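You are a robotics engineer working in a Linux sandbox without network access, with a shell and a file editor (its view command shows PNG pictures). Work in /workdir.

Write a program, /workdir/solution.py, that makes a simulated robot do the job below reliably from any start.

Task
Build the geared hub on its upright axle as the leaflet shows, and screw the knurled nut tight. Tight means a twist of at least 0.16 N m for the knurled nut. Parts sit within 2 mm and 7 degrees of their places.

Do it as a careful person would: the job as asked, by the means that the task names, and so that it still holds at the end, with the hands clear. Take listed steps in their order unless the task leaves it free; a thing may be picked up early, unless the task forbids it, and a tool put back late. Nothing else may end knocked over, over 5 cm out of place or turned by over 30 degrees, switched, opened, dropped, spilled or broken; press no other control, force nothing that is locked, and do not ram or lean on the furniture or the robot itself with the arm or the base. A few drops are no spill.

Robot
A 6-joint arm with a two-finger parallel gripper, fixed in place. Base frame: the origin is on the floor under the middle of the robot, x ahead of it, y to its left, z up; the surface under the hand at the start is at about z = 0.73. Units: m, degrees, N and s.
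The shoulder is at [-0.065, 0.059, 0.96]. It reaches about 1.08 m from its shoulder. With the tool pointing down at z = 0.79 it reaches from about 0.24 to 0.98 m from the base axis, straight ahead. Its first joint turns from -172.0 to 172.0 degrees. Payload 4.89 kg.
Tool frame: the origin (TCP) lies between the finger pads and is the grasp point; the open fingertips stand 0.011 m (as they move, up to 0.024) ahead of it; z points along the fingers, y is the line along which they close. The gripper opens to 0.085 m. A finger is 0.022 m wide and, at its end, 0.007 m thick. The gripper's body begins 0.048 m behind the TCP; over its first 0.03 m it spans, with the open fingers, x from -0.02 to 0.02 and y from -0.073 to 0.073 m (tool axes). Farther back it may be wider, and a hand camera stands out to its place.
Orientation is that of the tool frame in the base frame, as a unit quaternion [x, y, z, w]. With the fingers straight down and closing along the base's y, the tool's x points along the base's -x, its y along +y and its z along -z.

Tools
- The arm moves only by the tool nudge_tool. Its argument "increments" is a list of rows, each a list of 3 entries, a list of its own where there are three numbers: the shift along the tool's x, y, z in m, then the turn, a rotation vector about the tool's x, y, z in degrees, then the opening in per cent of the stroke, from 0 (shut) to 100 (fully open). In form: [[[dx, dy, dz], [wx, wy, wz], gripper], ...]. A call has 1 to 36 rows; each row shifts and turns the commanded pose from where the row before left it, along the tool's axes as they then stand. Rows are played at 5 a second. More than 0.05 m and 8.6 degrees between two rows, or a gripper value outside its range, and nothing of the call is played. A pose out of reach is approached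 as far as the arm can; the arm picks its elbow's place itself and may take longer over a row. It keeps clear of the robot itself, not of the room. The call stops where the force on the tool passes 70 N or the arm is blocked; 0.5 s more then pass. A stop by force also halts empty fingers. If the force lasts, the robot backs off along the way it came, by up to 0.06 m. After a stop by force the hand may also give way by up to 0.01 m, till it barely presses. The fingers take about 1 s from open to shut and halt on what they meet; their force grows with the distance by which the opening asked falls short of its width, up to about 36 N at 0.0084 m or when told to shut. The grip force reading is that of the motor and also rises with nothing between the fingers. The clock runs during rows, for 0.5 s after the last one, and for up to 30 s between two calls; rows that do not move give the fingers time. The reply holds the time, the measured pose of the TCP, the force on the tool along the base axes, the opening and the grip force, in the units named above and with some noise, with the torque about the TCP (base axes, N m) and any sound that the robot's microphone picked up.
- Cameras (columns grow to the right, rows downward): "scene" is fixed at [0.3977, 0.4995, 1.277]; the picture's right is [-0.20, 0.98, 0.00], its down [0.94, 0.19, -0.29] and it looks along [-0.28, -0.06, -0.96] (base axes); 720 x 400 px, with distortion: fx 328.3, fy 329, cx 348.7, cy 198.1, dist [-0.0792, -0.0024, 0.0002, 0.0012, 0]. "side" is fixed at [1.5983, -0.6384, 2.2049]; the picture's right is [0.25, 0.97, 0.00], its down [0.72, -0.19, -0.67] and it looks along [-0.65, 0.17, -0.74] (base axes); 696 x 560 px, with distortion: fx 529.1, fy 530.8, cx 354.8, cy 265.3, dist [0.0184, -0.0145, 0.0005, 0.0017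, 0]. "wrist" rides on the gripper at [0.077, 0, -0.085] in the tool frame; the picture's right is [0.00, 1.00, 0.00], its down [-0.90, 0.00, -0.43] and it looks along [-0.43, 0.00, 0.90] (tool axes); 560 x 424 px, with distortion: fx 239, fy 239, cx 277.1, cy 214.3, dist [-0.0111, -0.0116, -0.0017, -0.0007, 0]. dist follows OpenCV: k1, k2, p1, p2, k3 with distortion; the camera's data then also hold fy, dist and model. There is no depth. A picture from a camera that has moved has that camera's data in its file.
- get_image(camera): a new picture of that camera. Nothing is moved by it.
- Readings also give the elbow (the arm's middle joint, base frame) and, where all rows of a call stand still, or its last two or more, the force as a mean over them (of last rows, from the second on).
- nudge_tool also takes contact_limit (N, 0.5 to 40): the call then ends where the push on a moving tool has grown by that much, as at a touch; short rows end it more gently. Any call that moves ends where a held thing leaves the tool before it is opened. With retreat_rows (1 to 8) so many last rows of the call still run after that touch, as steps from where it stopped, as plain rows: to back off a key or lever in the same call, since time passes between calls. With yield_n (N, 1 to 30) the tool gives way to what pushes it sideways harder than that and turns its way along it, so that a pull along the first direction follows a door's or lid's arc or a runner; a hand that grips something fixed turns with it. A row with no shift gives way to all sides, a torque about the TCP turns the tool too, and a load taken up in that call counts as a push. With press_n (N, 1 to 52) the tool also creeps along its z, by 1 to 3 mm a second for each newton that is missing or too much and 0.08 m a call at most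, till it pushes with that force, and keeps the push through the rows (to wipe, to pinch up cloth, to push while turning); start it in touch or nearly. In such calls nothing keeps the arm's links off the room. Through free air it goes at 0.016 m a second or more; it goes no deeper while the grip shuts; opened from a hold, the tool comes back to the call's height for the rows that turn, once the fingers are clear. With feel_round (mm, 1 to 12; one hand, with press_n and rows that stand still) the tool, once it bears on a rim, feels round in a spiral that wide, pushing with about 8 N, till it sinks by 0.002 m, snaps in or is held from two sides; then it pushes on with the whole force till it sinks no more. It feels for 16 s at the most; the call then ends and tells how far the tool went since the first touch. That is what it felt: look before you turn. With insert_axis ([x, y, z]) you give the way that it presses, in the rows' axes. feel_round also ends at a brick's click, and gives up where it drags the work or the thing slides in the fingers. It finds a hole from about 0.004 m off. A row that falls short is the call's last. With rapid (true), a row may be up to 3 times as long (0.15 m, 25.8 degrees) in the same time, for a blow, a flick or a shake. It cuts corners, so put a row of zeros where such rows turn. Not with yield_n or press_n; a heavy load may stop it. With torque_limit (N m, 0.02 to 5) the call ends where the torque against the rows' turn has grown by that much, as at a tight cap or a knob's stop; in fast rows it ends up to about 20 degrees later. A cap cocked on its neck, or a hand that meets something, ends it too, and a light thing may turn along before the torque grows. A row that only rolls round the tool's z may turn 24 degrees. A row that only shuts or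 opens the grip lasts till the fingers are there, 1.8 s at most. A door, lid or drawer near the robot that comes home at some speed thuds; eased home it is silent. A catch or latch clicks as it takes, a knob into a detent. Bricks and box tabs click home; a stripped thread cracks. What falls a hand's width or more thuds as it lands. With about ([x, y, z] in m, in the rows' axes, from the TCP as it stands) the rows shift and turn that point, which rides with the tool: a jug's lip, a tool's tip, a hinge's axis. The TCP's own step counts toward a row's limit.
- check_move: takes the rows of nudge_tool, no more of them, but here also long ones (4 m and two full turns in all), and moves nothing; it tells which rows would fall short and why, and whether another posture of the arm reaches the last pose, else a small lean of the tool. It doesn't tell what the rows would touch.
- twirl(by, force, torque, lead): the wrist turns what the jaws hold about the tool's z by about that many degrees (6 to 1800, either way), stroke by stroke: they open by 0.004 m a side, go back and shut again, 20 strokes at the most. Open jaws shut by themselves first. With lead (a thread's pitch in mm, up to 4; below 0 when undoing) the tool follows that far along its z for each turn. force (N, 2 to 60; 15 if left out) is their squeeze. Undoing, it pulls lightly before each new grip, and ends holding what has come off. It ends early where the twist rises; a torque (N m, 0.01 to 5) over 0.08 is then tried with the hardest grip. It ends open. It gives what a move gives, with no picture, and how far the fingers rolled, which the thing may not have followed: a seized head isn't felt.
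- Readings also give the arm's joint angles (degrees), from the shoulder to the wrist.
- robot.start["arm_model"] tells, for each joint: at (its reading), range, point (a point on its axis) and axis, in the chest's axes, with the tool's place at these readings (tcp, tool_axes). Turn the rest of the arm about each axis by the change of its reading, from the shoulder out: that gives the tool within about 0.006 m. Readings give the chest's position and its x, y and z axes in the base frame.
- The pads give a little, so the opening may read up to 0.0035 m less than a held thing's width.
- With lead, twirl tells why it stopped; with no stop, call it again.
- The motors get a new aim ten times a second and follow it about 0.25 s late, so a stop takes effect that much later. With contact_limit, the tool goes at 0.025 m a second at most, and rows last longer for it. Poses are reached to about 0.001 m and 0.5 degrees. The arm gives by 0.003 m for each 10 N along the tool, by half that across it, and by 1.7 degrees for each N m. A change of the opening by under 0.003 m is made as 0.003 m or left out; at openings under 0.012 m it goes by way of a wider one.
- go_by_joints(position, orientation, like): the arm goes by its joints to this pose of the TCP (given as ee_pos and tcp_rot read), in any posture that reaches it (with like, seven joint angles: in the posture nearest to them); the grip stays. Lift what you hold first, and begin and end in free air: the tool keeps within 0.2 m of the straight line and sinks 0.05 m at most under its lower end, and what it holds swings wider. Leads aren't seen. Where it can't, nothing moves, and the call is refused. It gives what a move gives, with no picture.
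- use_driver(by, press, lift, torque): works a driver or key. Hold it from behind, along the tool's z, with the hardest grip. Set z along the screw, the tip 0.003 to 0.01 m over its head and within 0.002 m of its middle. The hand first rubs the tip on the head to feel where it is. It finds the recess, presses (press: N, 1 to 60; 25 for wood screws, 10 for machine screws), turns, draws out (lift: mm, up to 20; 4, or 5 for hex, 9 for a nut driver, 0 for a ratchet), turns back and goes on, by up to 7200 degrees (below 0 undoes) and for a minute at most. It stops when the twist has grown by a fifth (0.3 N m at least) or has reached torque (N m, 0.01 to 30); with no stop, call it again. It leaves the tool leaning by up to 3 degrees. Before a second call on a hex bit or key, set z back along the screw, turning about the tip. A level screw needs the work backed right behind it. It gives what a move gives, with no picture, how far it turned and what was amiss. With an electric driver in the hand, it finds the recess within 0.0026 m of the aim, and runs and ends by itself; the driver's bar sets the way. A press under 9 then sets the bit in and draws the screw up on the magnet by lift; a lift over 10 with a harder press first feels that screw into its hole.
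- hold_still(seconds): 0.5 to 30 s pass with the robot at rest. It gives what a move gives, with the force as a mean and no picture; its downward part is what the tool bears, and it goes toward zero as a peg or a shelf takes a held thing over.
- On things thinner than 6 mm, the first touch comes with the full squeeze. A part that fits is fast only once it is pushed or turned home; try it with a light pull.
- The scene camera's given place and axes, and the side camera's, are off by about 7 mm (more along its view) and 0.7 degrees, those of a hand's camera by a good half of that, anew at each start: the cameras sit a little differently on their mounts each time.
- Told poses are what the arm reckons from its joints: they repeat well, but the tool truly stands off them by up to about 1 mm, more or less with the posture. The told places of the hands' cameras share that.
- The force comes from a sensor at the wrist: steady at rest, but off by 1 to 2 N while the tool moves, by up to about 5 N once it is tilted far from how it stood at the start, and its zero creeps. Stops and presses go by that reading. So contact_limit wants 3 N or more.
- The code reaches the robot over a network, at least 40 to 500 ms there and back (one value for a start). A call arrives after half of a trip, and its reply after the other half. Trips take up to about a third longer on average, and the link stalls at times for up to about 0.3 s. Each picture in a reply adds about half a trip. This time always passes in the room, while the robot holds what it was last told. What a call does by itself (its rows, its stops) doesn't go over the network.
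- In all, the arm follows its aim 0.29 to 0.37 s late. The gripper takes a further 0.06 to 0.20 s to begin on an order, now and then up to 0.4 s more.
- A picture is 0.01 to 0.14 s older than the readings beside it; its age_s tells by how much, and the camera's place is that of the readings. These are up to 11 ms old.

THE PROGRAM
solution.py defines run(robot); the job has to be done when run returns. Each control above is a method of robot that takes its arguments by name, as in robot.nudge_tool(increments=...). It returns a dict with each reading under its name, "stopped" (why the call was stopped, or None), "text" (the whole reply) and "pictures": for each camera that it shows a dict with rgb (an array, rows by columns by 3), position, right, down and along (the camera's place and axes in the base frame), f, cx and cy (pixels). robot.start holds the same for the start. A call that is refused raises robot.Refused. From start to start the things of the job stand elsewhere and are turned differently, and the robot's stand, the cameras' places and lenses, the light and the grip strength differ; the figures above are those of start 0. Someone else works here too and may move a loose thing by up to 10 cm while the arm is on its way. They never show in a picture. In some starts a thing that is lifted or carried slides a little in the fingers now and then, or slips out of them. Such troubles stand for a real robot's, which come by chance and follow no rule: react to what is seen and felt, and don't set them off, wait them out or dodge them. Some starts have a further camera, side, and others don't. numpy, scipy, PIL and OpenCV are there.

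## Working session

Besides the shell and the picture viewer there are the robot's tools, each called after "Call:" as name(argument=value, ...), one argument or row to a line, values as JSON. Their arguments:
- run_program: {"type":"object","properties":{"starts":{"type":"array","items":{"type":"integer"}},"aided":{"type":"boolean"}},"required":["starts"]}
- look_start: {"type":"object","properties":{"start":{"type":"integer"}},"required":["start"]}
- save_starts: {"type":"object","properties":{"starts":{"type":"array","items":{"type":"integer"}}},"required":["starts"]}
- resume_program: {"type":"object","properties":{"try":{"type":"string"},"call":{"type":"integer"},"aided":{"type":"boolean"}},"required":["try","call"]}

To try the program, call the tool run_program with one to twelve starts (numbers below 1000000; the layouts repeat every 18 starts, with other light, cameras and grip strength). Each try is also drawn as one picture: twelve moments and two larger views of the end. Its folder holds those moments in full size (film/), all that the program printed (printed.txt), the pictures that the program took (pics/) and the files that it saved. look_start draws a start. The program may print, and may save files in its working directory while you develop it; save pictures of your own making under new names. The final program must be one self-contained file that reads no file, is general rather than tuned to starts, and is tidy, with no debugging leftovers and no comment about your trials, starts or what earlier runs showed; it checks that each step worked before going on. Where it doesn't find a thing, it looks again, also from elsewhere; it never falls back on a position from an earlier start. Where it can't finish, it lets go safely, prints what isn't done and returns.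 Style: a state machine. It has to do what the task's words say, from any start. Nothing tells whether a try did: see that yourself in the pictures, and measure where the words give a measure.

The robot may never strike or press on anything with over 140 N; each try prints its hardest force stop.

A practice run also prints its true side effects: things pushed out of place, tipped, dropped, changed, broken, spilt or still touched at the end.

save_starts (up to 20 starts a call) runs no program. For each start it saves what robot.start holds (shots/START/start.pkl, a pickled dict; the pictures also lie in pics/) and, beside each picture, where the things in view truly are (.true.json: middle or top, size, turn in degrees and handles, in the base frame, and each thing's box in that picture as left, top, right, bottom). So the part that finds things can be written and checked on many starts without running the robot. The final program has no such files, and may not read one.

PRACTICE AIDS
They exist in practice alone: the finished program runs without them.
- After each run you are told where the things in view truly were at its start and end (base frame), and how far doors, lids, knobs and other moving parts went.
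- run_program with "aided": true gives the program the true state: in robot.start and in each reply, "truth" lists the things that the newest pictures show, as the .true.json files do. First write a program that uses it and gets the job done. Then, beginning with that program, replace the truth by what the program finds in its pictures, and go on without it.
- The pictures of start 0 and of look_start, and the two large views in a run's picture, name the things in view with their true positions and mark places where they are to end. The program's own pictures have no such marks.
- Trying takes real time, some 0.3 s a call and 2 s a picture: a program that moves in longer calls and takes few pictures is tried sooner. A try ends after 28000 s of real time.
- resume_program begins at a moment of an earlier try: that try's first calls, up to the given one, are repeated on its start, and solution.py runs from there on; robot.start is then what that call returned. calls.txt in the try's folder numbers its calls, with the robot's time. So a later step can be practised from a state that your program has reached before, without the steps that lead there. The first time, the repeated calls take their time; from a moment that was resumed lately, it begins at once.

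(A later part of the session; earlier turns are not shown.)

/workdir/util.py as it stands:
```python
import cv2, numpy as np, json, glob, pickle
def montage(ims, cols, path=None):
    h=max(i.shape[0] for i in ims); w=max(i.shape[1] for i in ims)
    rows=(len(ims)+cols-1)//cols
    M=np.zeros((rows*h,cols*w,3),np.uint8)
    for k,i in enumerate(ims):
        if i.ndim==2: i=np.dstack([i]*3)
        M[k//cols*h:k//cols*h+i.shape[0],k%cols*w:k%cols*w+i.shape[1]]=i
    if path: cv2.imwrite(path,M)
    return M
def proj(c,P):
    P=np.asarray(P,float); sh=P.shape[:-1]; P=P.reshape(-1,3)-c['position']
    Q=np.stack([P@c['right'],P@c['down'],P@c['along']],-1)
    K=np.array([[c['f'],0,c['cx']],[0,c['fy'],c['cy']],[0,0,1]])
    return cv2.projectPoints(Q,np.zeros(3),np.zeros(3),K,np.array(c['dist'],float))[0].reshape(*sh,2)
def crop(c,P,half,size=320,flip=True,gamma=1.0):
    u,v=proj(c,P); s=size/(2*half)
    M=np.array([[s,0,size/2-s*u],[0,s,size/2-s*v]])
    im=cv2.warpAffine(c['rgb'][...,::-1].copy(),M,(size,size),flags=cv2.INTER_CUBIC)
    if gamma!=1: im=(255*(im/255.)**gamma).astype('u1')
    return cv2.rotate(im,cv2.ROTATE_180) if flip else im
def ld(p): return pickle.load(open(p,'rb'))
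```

View /workdir/t.png

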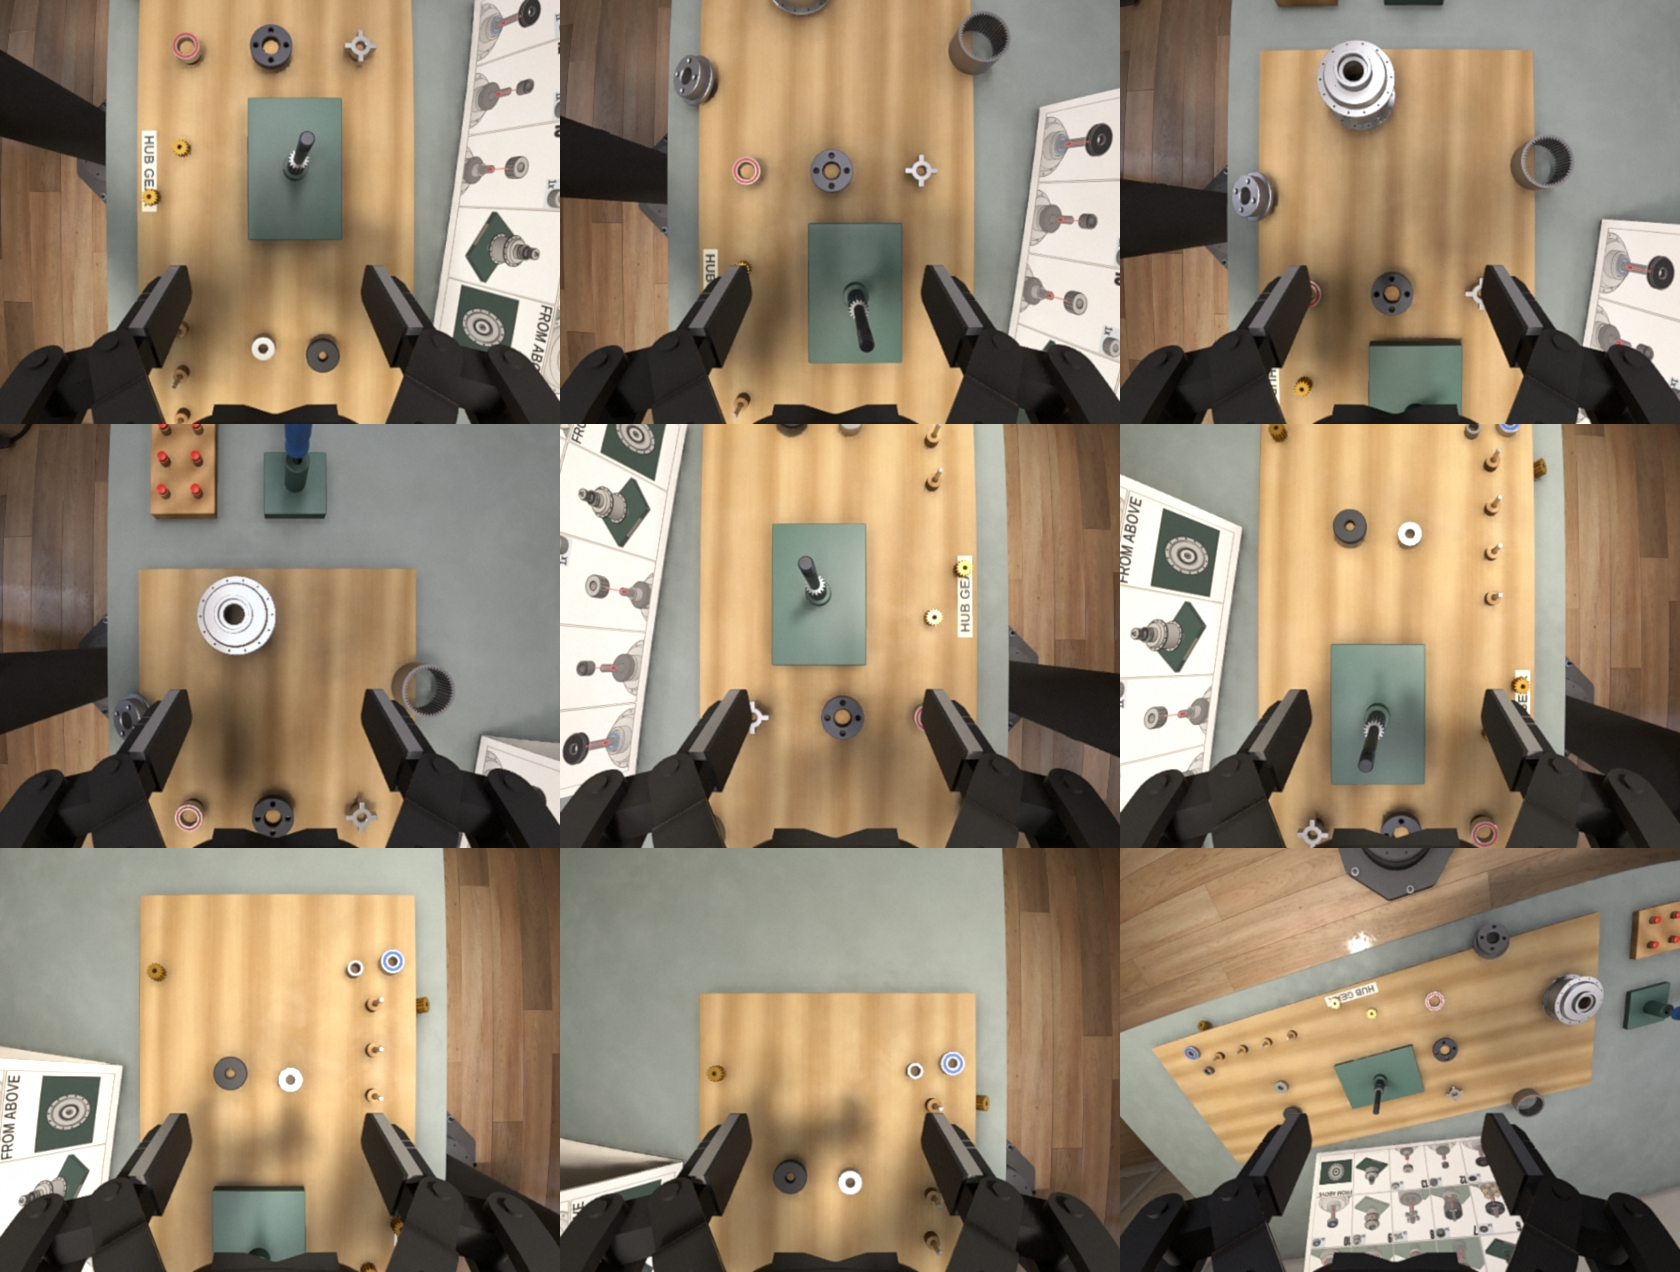

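View /workdir/m0.png

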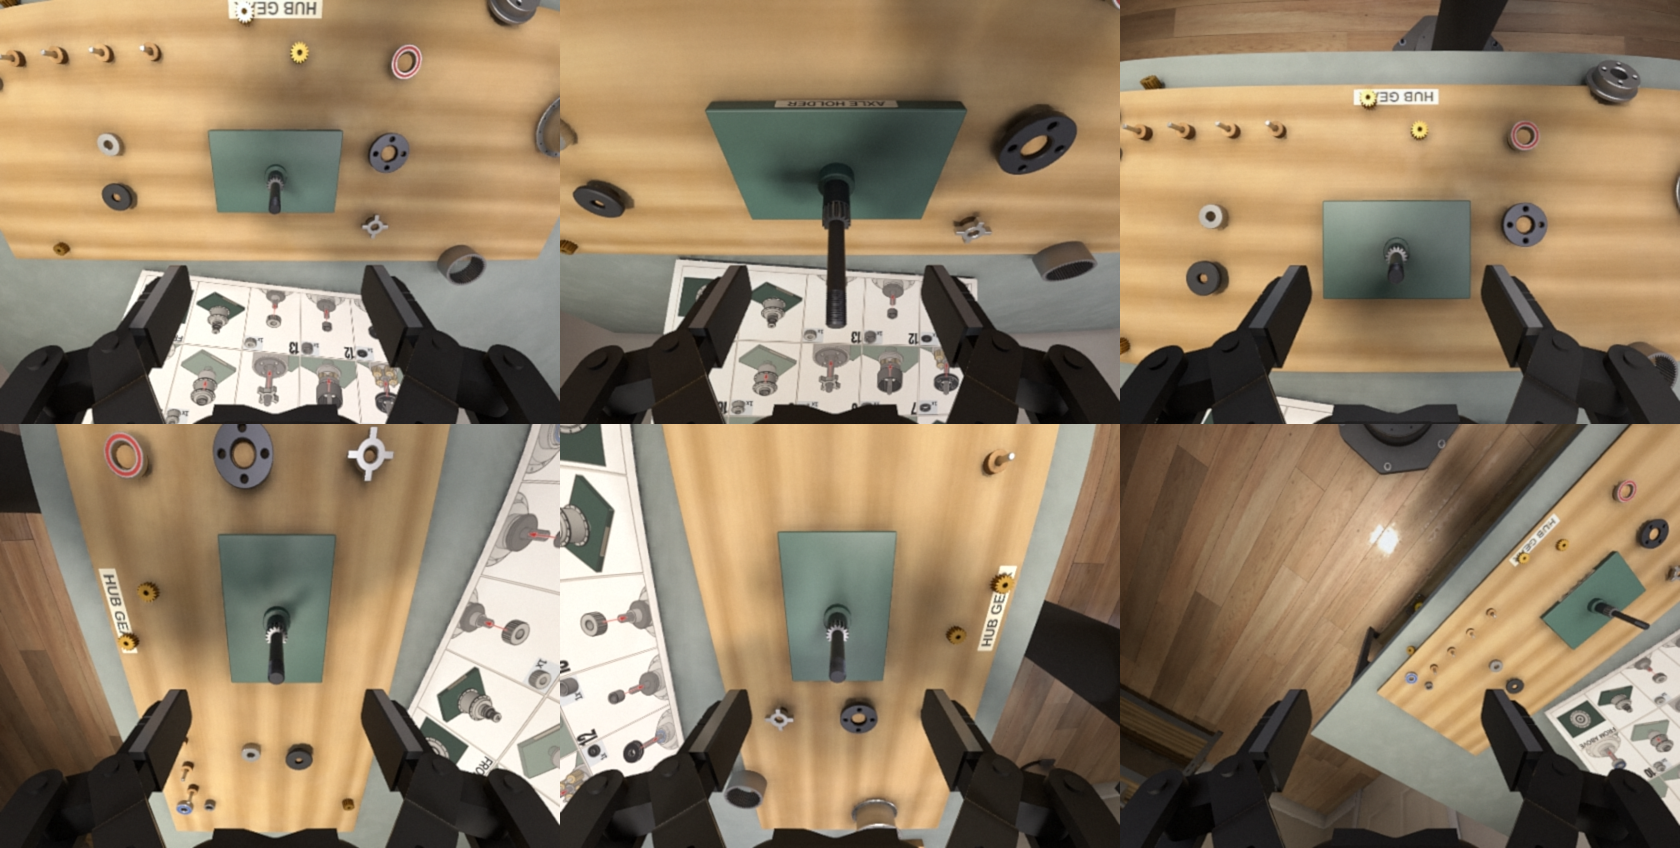

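```bash
cd /workdir && python3 -c "
from util import *
ims=[cv2.resize(ld(f'data/{s}/first0.pkl')['rgb'][...,::-1],None,fx=.7,fy=.7,interpolation=cv2.INTER_AREA) for s in range(18)]
montage(ims,5,'t.png')
for s in range(18):
    d=ld(f'data/{s}/items.pkl'); B=np.array([[np.cos(np.radians(d['yaw'])),-np.sin(np.radians(d['yaw']))],[np.sin(np.radians(d['yaw'])),np.cos(np.radians(d['yaw']))]])
    print(s,d['O'][:2].round(3),d['yaw'],[(k,t['name'].split()[-1],(B.T@(np.array(t['centre'][:2])-d['O'][:2])).round(3).tolist(),t['centre'][2],t['tilt']) for k,t in enumerate(d['items']) if t['tilt']!=0 or t['centre'][2]<.74])
print(ld('data/0/items.pkl')['truth'][:3])
"
```

```text
0 [0.205 0.61 ] 0.0 [(3, 'gear', [0.276, -0.184], 0.738, 36), (9, 'cage', [-0.234, -0.18], 0.747, 25)]
1 [0.305 0.81 ] 0.0 [(1, 'gear', [0.331, -0.188], 0.735, 0)]
2 [0.205 0.71 ] 0.0 [(2, 'nut', [0.326, -0.181], 0.742, 47)]
3 [0.205 0.71 ] 0.0 [(3, 'bearing', [0.248, -0.189], 0.734, 0)]
4 [0.155 0.71 ] 0.0 [(10, 'cage', [-0.246, -0.186], 0.745, 19)]
5 [0.205 0.71 ] 0.0 [(6, 'gear', [0.104, -0.185], 0.735, 0), (9, 'cage', [-0.223, -0.18], 0.747, 24), (11, 'ring', [-0.414, -0.009], 0.75, 19)]
6 [0.255 0.66 ] 0.0 [(6, 'bearing', [0.111, -0.186], 0.74, 33), (9, 'ring', [-0.164, -0.183], 0.752, 23)]
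7 [0.255 0.66 ] 0.0 []
8 [0.155 0.76 ] 0.0 [(4, 'gear', [0.161, -0.191], 0.738, 90)]
9 [0.612 0.463] -45.0 [(7, 'gear', [-0.006, -0.183], 0.738, 90), (8, 'ring', [-0.107, -0.186], 0.75, 20)]
10 [0.255 0.61 ] 0.0 [(0, 'bearing', [0.356, -0.182], 0.741, 41), (3, 'gear', [0.275, -0.187], 0.735, 0)]
11 [0.205 0.66 ] 0.0 [(2, 'gear', [0.319, -0.196], 0.735, 180)]
12 [0.255 0.66 ] 0.0 [(1, 'gear', [0.264, -0.18], 0.738, 90)]
13 [0.506 0.357] -45.0 []
14 [0.255 0.71 ] 0.0 []
15 [0.255 0.71 ] 0.0 [(3, 'gear', [0.18, -0.2], 0.735, 180), (5, 'gear', [0.144, -0.189], 0.735, 0)]
16 [0.612 0.463] -45.0 []
17 [0.305 0.71 ] 0.0 [(6, 'bearing', [0.097, -0.18], 0.742, 50), (10, 'cage', [-0.27, 0.144], 0.746, 21)]
[{'name': 'red bearing', 'centre': [0.075, 0.495, 0.753], 'size': [0.03, 0.03, 0.007], 'yaw': 0.0, 'tilt': 0, 'foot_top_z': [0.75, 0.757]}, {'name': 'planet cage', 'centre': [-0.029, 0.43, 0.747], 'size': [0.055, 0.055, 0.014], 'yaw': -112.0, 'tilt': 25, 'foot_top_z': [0.727, 0.768]}, {'name': 'planet gear', 'centre': [0.181, 0.487, 0.747], 'size': [0.015, 0.015, 0.01], 'yaw': -161.0, 'tilt': 0, 'foot_top_z': [0.742, 0.752]}]
```

View /workdir/t.png

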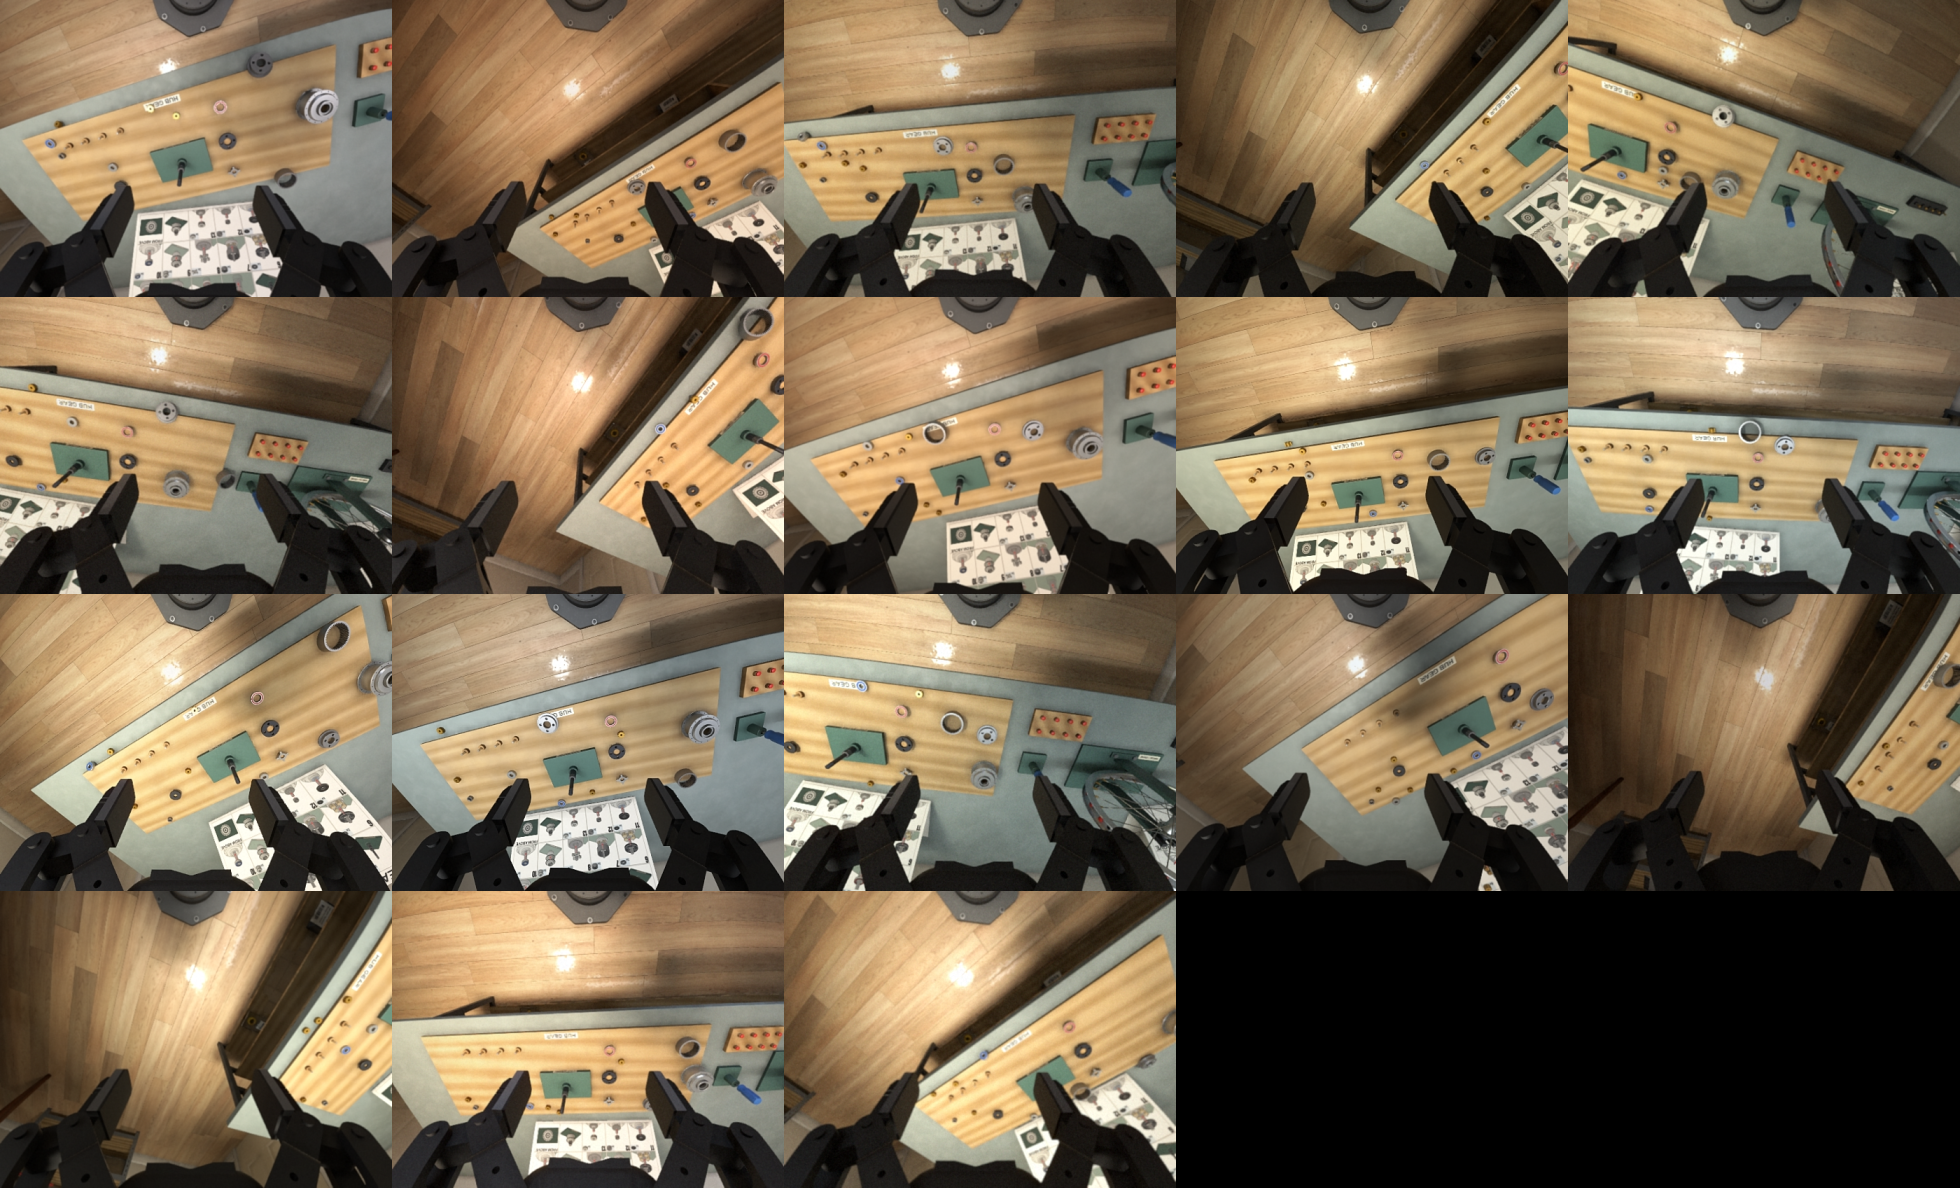

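```bash
cd /workdir && cat > show1.py <<'E'
from util import *
import sys
names=sys.argv[1].split(','); kind=sys.argv[2]; size=int(sys.argv[3]) if len(sys.argv)>3 else 160
ims=[]
for nm in names:
  for s in range(18):
    d=ld(f'data/{s}/items.pkl')
    for k,t in enumerate(d['items']):
        if nm in t['name']:
            c=ld(f'data/{s}/{kind}{k:02d}.pkl'); P=np.array(t['centre']); D=(P-c['position'])@c['along']
            half=(t.get('size',[.024])[0]*.75+.006)*239/D
            im=crop(c,P,half,size).copy(); cv2.putText(im,f'{s}.{k}',(2,12),0,.45,(0,0,255),1); ims.append(im)
montage(ims,1800//size,'t.png')
E
python3 show1.py "planet gear,blue,sleeve,nut" lo 125
```

```text
(no output)
```

View /workdir/t.png

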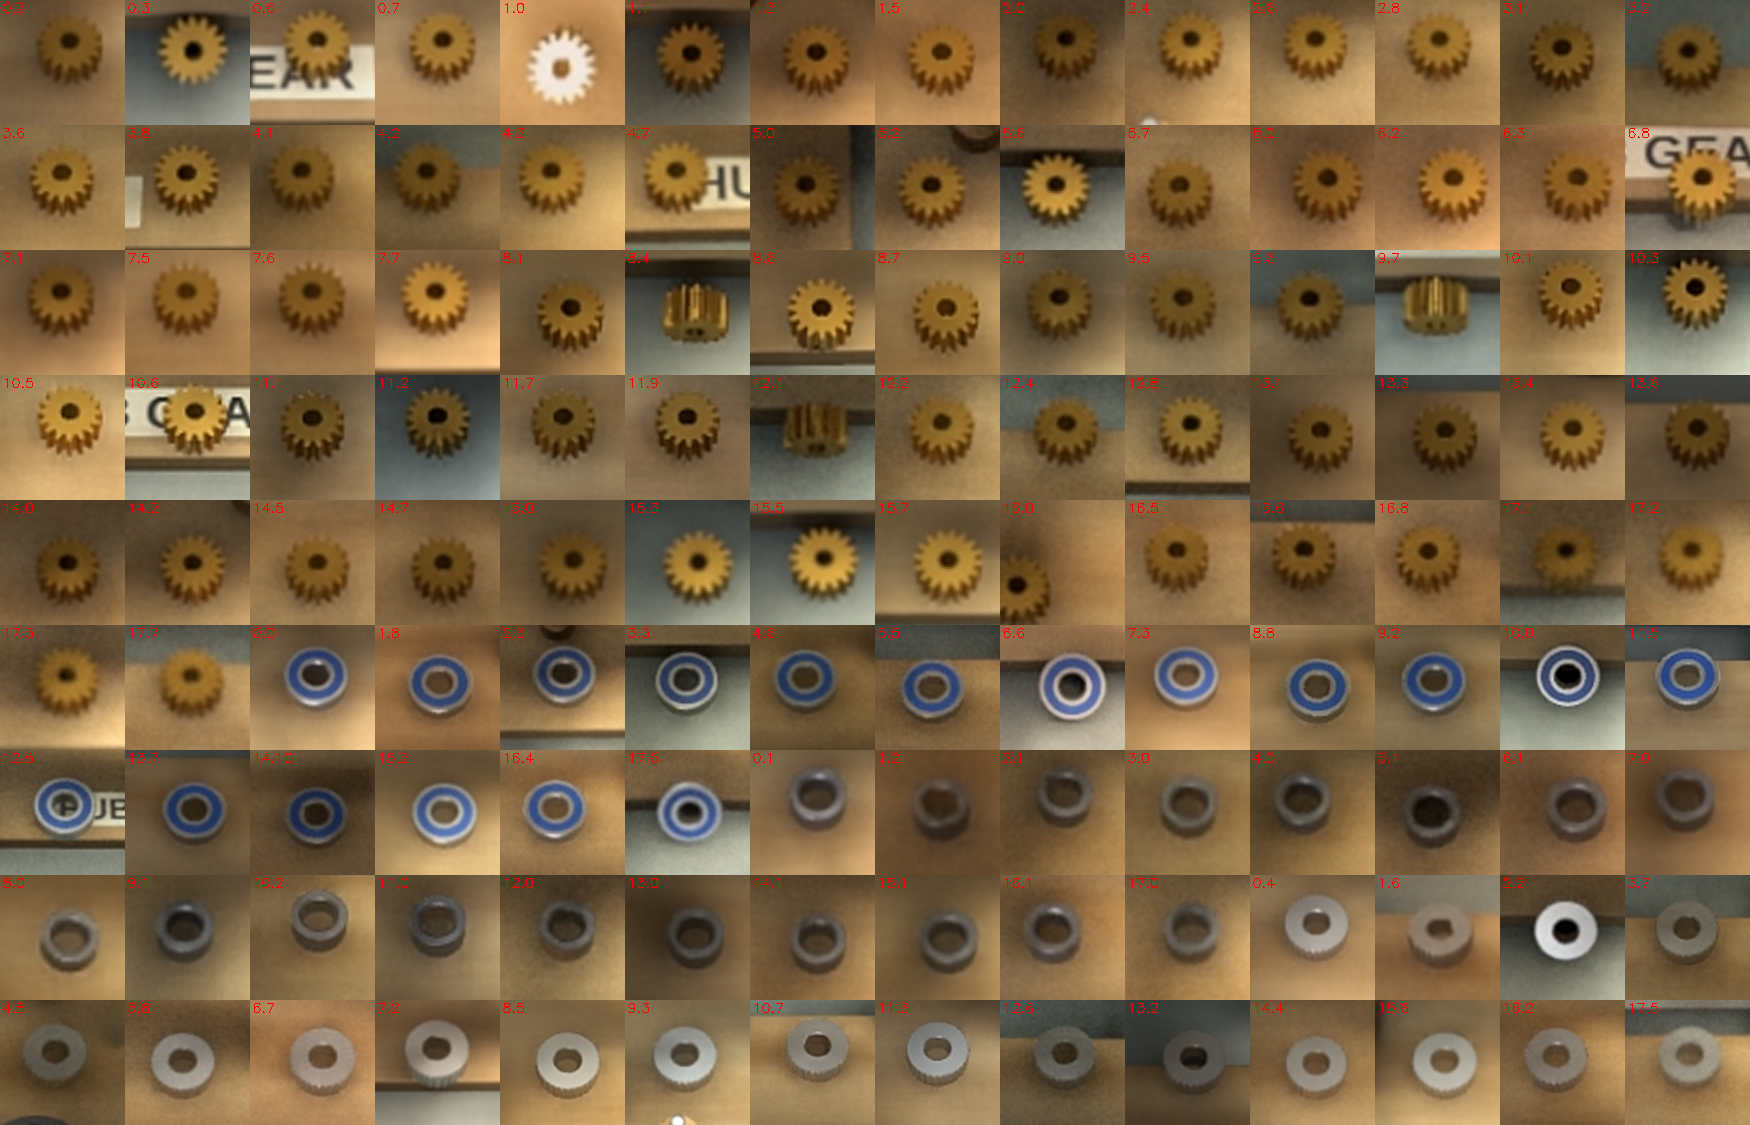

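```bash
cd /workdir && python3 -c "
from util import *
for s in (1,16):
    d=ld(f'data/{s}/items.pkl'); print(d['items'][0])
    for n in ['first0','first1','cal0','cal4','sur4','sur5','sur6','sur7','hi00','lo00','hi01','lo01','hi02','lo02','hi03','lo03','hi04']:
        c=ld(f'data/{s}/{n}.pkl'); print(n,c['ee_pos'],c['tcp_rot'],[t['centre'] for t in c['truth'] if 'planet gear' in t['name']])
"
python3 - <<'E'
import sys; sys.path.insert(0,'/workdir')
from util import *
# any part that changed its place between pictures
import os
for s in range(18):
    seen={}
    for f in sorted(glob.glob(f'/workdir/data/{s}/*.pkl'),key=os.path.getmtime):
        if 'items' in f: continue
        for t in ld(f)['truth']:
            seen.setdefault(t['name'],set()).add(tuple(t['centre']))
    print(s,{k:v for k,v in seen.items() if len(v)>(4 if k in('planet gear','planet pin') else 1) and 'plug' not in k and 'nipple' not in k})
E
head -30 data/16/calls.txt
```

```text
{'name': 'planet gear', 'centre': [0.674, 0.686, 0.747], 'size': [0.015, 0.015, 0.01], 'yaw': -31.0, 'tilt': 0, 'foot_top_z': [0.742, 0.752]}
first0 [0.3075, 0.3946, 1.0703] [-0.438, 0.899, 0.002, 0.003] [[0.636, 0.622, 0.735], [0.426, 0.811, 0.747], [0.555, 0.66, 0.747], [0.674, 0.686, 0.747]]
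first1 [0.0262, 0.4987, 1.0701] [-0.688, 0.725, -0.001, -0.004] [[0.636, 0.622, 0.735], [0.426, 0.811, 0.747], [0.555, 0.66, 0.747], [0.674, 0.686, 0.747]]
cal0 [0.3035, 0.8105, 0.9512] [0.708, -0.706, 0.001, 0.001] [[0.426, 0.811, 0.747], [0.555, 0.66, 0.747]]
cal4 [0.3052, 0.8107, 0.8895] [1.0, 0.002, -0.002, 0.003] [[0.426, 0.811, 0.747]]
sur4 [0.2201, 0.79, 0.9006] [0.976, 0.0, 0.217, -0.001] [[0.426, 0.811, 0.747]]
sur5 [0.352, 0.7898, 0.8994] [0.976, -0.001, 0.216, -0.001] [[0.636, 0.622, 0.735], [0.426, 0.811, 0.747], [0.555, 0.66, 0.747]]
sur6 [0.4809, 0.7888, 0.9003] [0.976, 0.0, 0.216, 0.001] [[0.636, 0.622, 0.735], [0.426, 0.811, 0.747], [0.555, 0.66, 0.747], [0.674, 0.686, 0.747]]
sur7 [0.5909, 0.7902, 0.9009] [0.977, 0.0, 0.216, 0.001] [[0.636, 0.622, 0.735], [0.426, 0.811, 0.747], [0.555, 0.66, 0.747], [0.674, 0.686, 0.747]]
hi00 [0.5966, 0.7761, 0.8986] [0.965, -0.197, 0.173, -0.006] [[0.636, 0.622, 0.735], [0.426, 0.811, 0.747], [0.555, 0.66, 0.747], [0.674, 0.686, 0.747]]
lo00 [0.6129, 0.7545, 0.8796] [0.936, -0.322, 0.141, -0.007] [[0.636, 0.622, 0.735], [0.426, 0.811, 0.747], [0.555, 0.66, 0.747], [0.674, 0.686, 0.747]]
hi01 [0.6358, 0.6225, 0.8944] [-0.706, 0.708, 0.001, 0.001] [[0.636, 0.622, 0.735], [0.426, 0.811, 0.747], [0.555, 0.66, 0.747], [0.674, 0.686, 0.747]]
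lo01 [0.6359, 0.6218, 0.8153] [-0.706, 0.708, 0.0, 0.001] [[0.636, 0.622, 0.735], [0.555, 0.66, 0.747], [0.674, 0.686, 0.747]]
hi02 [0.6174, 0.7162, 0.8946] [-0.706, 0.708, 0.0, 0.001] [[0.636, 0.622, 0.735], [0.426, 0.811, 0.747], [0.555, 0.66, 0.747], [0.674, 0.686, 0.747]]
lo02 [0.6146, 0.7224, 0.885] [-0.706, 0.708, 0.0, 0.002] [[0.636, 0.622, 0.735], [0.426, 0.811, 0.747], [0.555, 0.66, 0.747], [0.674, 0.686, 0.747]]
hi03 [0.5548, 0.6596, 0.8949] [0.71, -0.705, 0.001, -0.001] [[0.636, 0.622, 0.735], [0.555, 0.66, 0.747], [0.674, 0.686, 0.747]]
lo03 [0.5555, 0.6606, 0.8148] [-0.706, 0.708, -0.001, 0.001] [[0.636, 0.622, 0.735], [0.555, 0.66, 0.747], [0.674, 0.686, 0.747]]
hi04 [0.4802, 0.6858, 0.8958] [-0.706, 0.708, 0.001, -0.001] [[0.636, 0.622, 0.735], [0.426, 0.811, 0.747], [0.555, 0.66, 0.747], [0.674, 0.686, 0.747]]
{'name': 'planet gear', 'centre': [0.888, 0.263, 0.747], 'size': [0.015, 0.015, 0.01], 'yaw': -136.0, 'tilt': 0, 'foot_top_z': [0.742, 0.752]}
first0 [0.3717, 0.335, 1.0698] [-0.359, 0.933, -0.002, 0.002] [[0.442, 0.527, 0.747], [0.732, 0.48, 0.747], [0.723, 0.521, 0.747], [0.888, 0.263, 0.747]]
first1 [0.1119, 0.4873, 1.0716] [-0.621, 0.784, 0.003, -0.003] [[0.442, 0.527, 0.747], [0.732, 0.48, 0.747], [0.723, 0.521, 0.747], [0.888, 0.263, 0.747]]
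cal0 [0.6124, 0.4642, 0.9517] [-0.383, 0.924, 0.0, 0.0] [[0.442, 0.527, 0.747], [0.732, 0.48, 0.747], [0.723, 0.521, 0.747], [0.888, 0.263, 0.747]]
cal4 [0.6118, 0.4636, 0.8914] [0.924, -0.382, 0.005, -0.003] [[0.442, 0.527, 0.747], [0.732, 0.48, 0.747], [0.723, 0.521, 0.747], [0.888, 0.263, 0.747]]
sur4 [0.5378, 0.5081, 0.8997] [0.903, -0.373, 0.198, 0.084] [[0.442, 0.527, 0.747], [0.732, 0.48, 0.747], [0.723, 0.521, 0.747], [0.888, 0.263, 0.747]]
sur5 [0.63, 0.4159, 0.9004] [0.901, -0.375, 0.2, 0.084] [[0.442, 0.527, 0.747], [0.732, 0.48, 0.747], [0.723, 0.521, 0.747], [0.888, 0.263, 0.747]]
sur6 [0.7215, 0.3249, 0.9] [0.902, -0.374, 0.201, 0.084] [[0.442, 0.527, 0.747], [0.732, 0.48, 0.747], [0.723, 0.521, 0.747], [0.888, 0.263, 0.747]]
sur7 [0.7996, 0.2463, 0.9002] [0.902, -0.374, 0.2, 0.084] [[0.442, 0.527, 0.747], [0.732, 0.48, 0.747], [0.723, 0.521, 0.747], [0.888, 0.263, 0.747]]
hi00 [0.8885, 0.2625, 0.8952] [-0.383, 0.924, 0.001, 0.002] [[0.442, 0.527, 0.747], [0.732, 0.48, 0.747], [0.723, 0.521, 0.747], [0.888, 0.263, 0.747]]
lo00 [0.8875, 0.2627, 0.8146] [-0.384, 0.923, -0.003, -0.003] [[0.442, 0.527, 0.747], [0.732, 0.48, 0.747], [0.723, 0.521, 0.747], [0.842, 0.262, 0.747]]
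hi01 [0.9052, 0.2981, 0.8953] [-0.383, 0.924, 0.002, -0.001] [[0.442, 0.527, 0.747], [0.732, 0.48, 0.747], [0.723, 0.521, 0.747], [0.807, 0.261, 0.747]]
lo01 [0.9054, 0.2982, 0.8155] [-0.383, 0.924, 0.0, 0.003] [[0.442, 0.527, 0.747], [0.732, 0.48, 0.747], [0.723, 0.521, 0.747], [0.807, 0.261, 0.747]]
hi02 [0.8112, 0.3836, 0.8952] [-0.383, 0.924, -0.003, -0.003] [[0.442, 0.527, 0.747], [0.732, 0.48, 0.747], [0.723, 0.521, 0.747], [0.807, 0.261, 0.747]]
lo02 [0.8117, 0.384, 0.8149] [-0.383, 0.924, 0.001, 0.001] [[0.442, 0.527, 0.747], [0.732, 0.48, 0.747], [0.723, 0.521, 0.747], [0.807, 0.261, 0.747]]
hi03 [0.6461, 0.2512, 0.8957] [-0.383, 0.924, -0.001, 0.001] [[0.442, 0.527, 0.747], [0.732, 0.48, 0.747], [0.723, 0.521, 0.747], [0.807, 0.261, 0.747]]
lo03 [0.6471, 0.2506, 0.8143] [-0.383, 0.924, -0.001, -0.002] [[0.442, 0.527, 0.747], [0.732, 0.48, 0.747], [0.723, 0.521, 0.747], [0.807, 0.261, 0.747]]
hi04 [0.7697, 0.4312, 0.895] [-0.383, 0.924, 0.0, -0.001] [[0.442, 0.527, 0.747], [0.732, 0.48, 0.747], [0.723, 0.521, 0.747], [0.807, 0.261, 0.747]]
0 {}
1 {}
2 {}
3 {}
4 {'new jockey wheel': {(0.32, 0.69, 0.553), (0.405, 0.69, 0.553)}}
5 {}
6 {}
7 {}
8 {}
9 {}
10 {}
11 {'new jockey wheel': {(0.37, 0.64, 0.553), (0.455, 0.64, 0.553)}, 'thumb nut': {(-0.14, 0.635, 0.554), (-0.085, 0.635, 0.554)}}
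12 {}
13 {}
14 {}
15 {}
16 {'planet gear': {(0.842, 0.262, 0.747), (0.732, 0.48, 0.747), (0.807, 0.261, 0.747), (0.723, 0.521, 0.747), (0.888, 0.263, 0.747), (0.442, 0.527, 0.747)}}
17 {}
1 1.9 s nudge_tool
2 2.0 s get_image
3 4.2 s nudge_tool
4 4.3 s get_image
5 8.3 s nudge_tool
6 8.3 s get_image
7 9.8 s nudge_tool
8 9.9 s get_image
9 12.9 s nudge_tool
10 12.9 s get_image
11 16.1 s nudge_tool
12 16.1 s get_image
13 17.6 s nudge_tool
14 17.7 s get_image
15 19.0 s nudge_tool
16 19.1 s get_image
17 20.4 s nudge_tool
18 20.4 s get_image
19 21.8 s nudge_tool
20 21.8 s get_image
21 24.9 s nudge_tool
22 28.0 s nudge_tool
23 28.1 s get_image
24 29.6 s nudge_tool
25 29.6 s get_image
26 30.9 s nudge_tool
27 31.0 s get_image
28 33.2 s nudge_tool
29 33.2 s get_image
30 34.6 s nudge_tool
```

```bash
cd /workdir && python3 show1.py "planet cage,ring,shell,pin,red,plate,clutch,cover" lo 150
```

```text
(no output)
```

View /workdir/t.png

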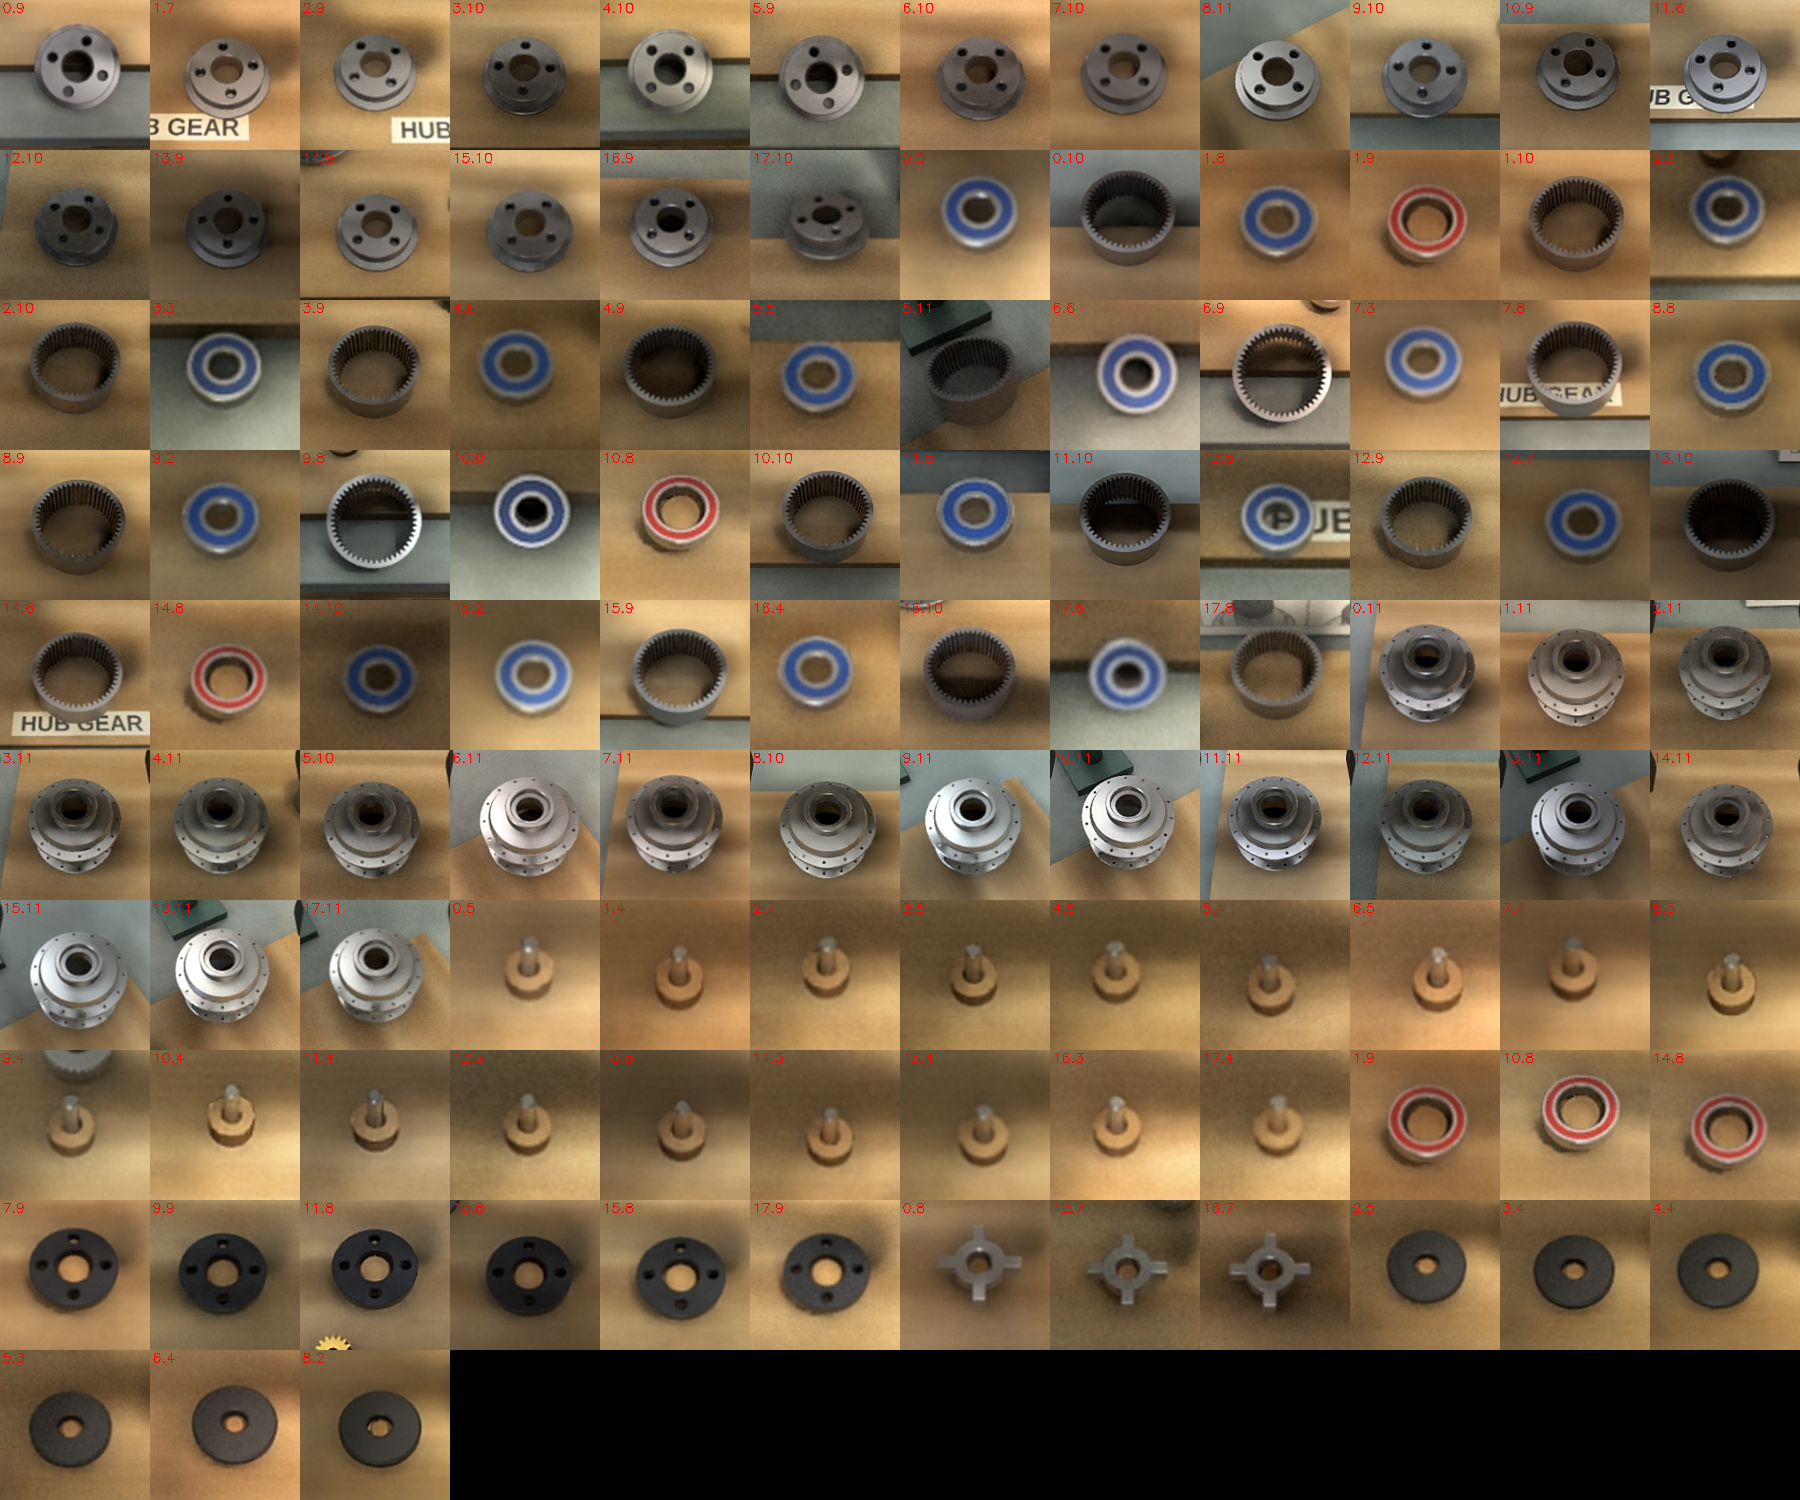

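```bash
cd /workdir && python3 -c "
from util import *
np.set_printoptions(precision=3,suppress=True,linewidth=200)
d=ld('shots/1/start.pkl'); print(d.keys()); print(d['arm_model']); print(d['text'])
for s in list(range(18))+[18,20,26,36]:
    d=ld(f'shots/{s}/start.pkl'); m=d['arm_model']; print(s,d['chest position'],d['ee_pos'],d['joint angles'])
"; cat data/1/printed.txt | head
```

```text
dict_keys(['stopped', 'text', 'clock', 'ee_pos', 'tcp_rot', 'force', 'moment', 'gripper_width', 'gripper_force', 'joint angles', 'elbow', 'chest position', 'chest axes', 'pictures', 'arm_model'])
{'at': [42.63, 7.06, 0.0, 104.28, 111.35, 89.98, 42.62], 'range': [[-170.0, 170.0], [-95.0, 112.0], [0.0, 0.0], [2.0, 164.0], [-66.0, 273.0], [-170.0, 170.0], [-175.0, 175.0]], 'point': [[0.06, 0.0, 0.0], [-0.0335, 0.1015, 0.0], [-0.0335, 0.1015, 0.0], [0.0937, 0.0405, 0.4218], [0.3623, 0.2878, 0.2791], [0.2763, 0.3813, 0.2791], [0.3499, 0.449, 0.1791]], 'axis': [[0.0, 0.0, 1.0], [-0.6773, 0.7357, 0.0], [0.0, 0.0, 0.0], [-0.6773, 0.7357, 0.0], [0.6773, -0.7357, 0.0], [-0.7357, -0.6773, -0.0001], [-0.0001, 0.0003, -1.0]], 'slides': [False, False, False, False, False, False, False], 'tcp': [0.3498, 0.4491, 0.0371], 'tool_axes': [[-1.0, -0.0003, 0.0001], [-0.0003, 1.0, 0.0003], [-0.0001, 0.0003, -1.0]]}
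clock: 0.0
ee_pos: [0.35, 0.4487, 0.9971]
tcp_rot: [0.0, 1.0, 0.0, 0.0]
force: [0.0, 0.0, 0.0]
moment: [0.0, 0.0, 0.0]
gripper_width: 0.0853
gripper_force: 0.1
joint angles: [42.6, 7.1, 0.0, 104.3, 111.4, 90.0, 42.6]
elbow: [0.0942, 0.0411, 1.382]
chest position: [0.0, -0.0001, 0.96]
chest axes: [[1.0, -0.0004, 0.0], [0.0004, 1.0, 0.0], [0.0, 0.0, 1.0]]
0 [-0.0, -0.0, 0.96] [0.1318, 0.464, 1.0399] [64.6, -3.8, 0.0, 108.9, 105.1, 90.0, 64.7]
1 [0.0, -0.0001, 0.96] [0.35, 0.4487, 0.9971] [42.6, 7.1, 0.0, 104.3, 111.4, 90.0, 42.6]
2 [0.0, 0.0, 0.9601] [0.0432, 0.4518, 1.0837] [74.9, -7.7, 0.0, 105.8, 98.3, 90.0, 74.9]
3 [-0.0001, -0.0001, 0.9599] [0.4289, 0.3046, 1.0919] [23.3, -4.0, 0.0, 101.4, 97.4, 90.0, 23.3]
4 [-0.0, -0.0001, 0.96] [-0.1807, 0.477, 1.0382] [102.2, 5.2, 0.0, 100.0, 105.2, 89.9, 102.2]
5 [0.0, -0.0001, 0.96] [-0.0718, 0.4352, 1.0466] [89.7, -6.3, 0.0, 110.2, 104.0, 90.1, 89.7]
6 [-0.0, 0.0001, 0.96] [0.3617, 0.2359, 1.0656] [17.6, -17.8, 0.0, 116.1, 98.5, 90.0, 17.6]
7 [-0.0001, -0.0002, 0.9599] [0.1788, 0.5792, 1.0647] [65.3, 12.2, 0.0, 87.8, 100.1, 90.0, 65.4]
8 [-0.0001, -0.0001, 0.9599] [0.0729, 0.4667, 0.9973] [71.7, -2.3, 0.0, 114.0, 111.8, 90.0, 71.7]
9 [0.0, -0.0, 0.9602] [0.3624, 0.4057, 1.0393] [38.0, 1.4, 0.0, 103.9, 105.2, 90.1, 37.9]
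10 [0.0001, 0.0001, 0.9601] [0.2396, 0.3892, 1.0905] [47.0, -11.2, 0.0, 107.7, 96.5, 90.0, 47.0]
11 [-0.0001, 0.0, 0.96] [0.1499, 0.5877, 1.0917] [68.3, 12.1, 0.0, 84.0, 96.1, 90.0, 68.3]
12 [0.0001, -0.0, 0.96] [-0.0674, 0.5559, 1.0884] [89.3, 8.9, 0.0, 88.4, 97.3, 89.9, 89.3]
13 [0.0, 0.0, 0.9599] [0.5221, 0.1129, 1.0906] [-2.6, -4.4, 0.0, 101.8, 97.4, 90.0, -2.7]
14 [-0.0003, -0.0, 0.9599] [0.5223, 0.2034, 1.0522] [8.4, 0.7, 0.0, 102.7, 103.4, 90.0, 8.4]
15 [-0.0, 0.0001, 0.9601] [0.5248, 0.2108, 1.031] [9.2, 2.3, 0.0, 104.3, 106.6, 90.0, 9.2]
16 [0.0001, 0.0001, 0.96] [0.3764, 0.3393, 1.0015] [30.2, -2.9, 0.0, 114.0, 111.1, 90.0, 30.2]
17 [0.0, -0.0, 0.9599] [0.2902, 0.3601, 1.0443] [39.2, -10.2, 0.0, 113.8, 103.7, 90.0, 39.2]
18 [0.0001, -0.0001, 0.96] [-0.0211, 0.5826, 1.0503] [84.8, 12.2, 0.0, 90.0, 102.1, 90.0, 84.8]
20 [-0.0, -0.0001, 0.9602] [-0.0262, 0.5688, 0.9957] [85.2, 12.5, 0.0, 97.9, 110.5, 90.0, 85.2]
26 [-0.0, -0.0001, 0.9601] [-0.1483, 0.475, 1.0434] [98.7, 3.0, 0.0, 101.6, 104.5, 89.9, 98.6]
36 [0.0, 0.0001, 0.96] [0.1681, 0.4234, 1.0218] [57.8, -7.9, 0.0, 115.3, 107.4, 90.0, 57.8]
```

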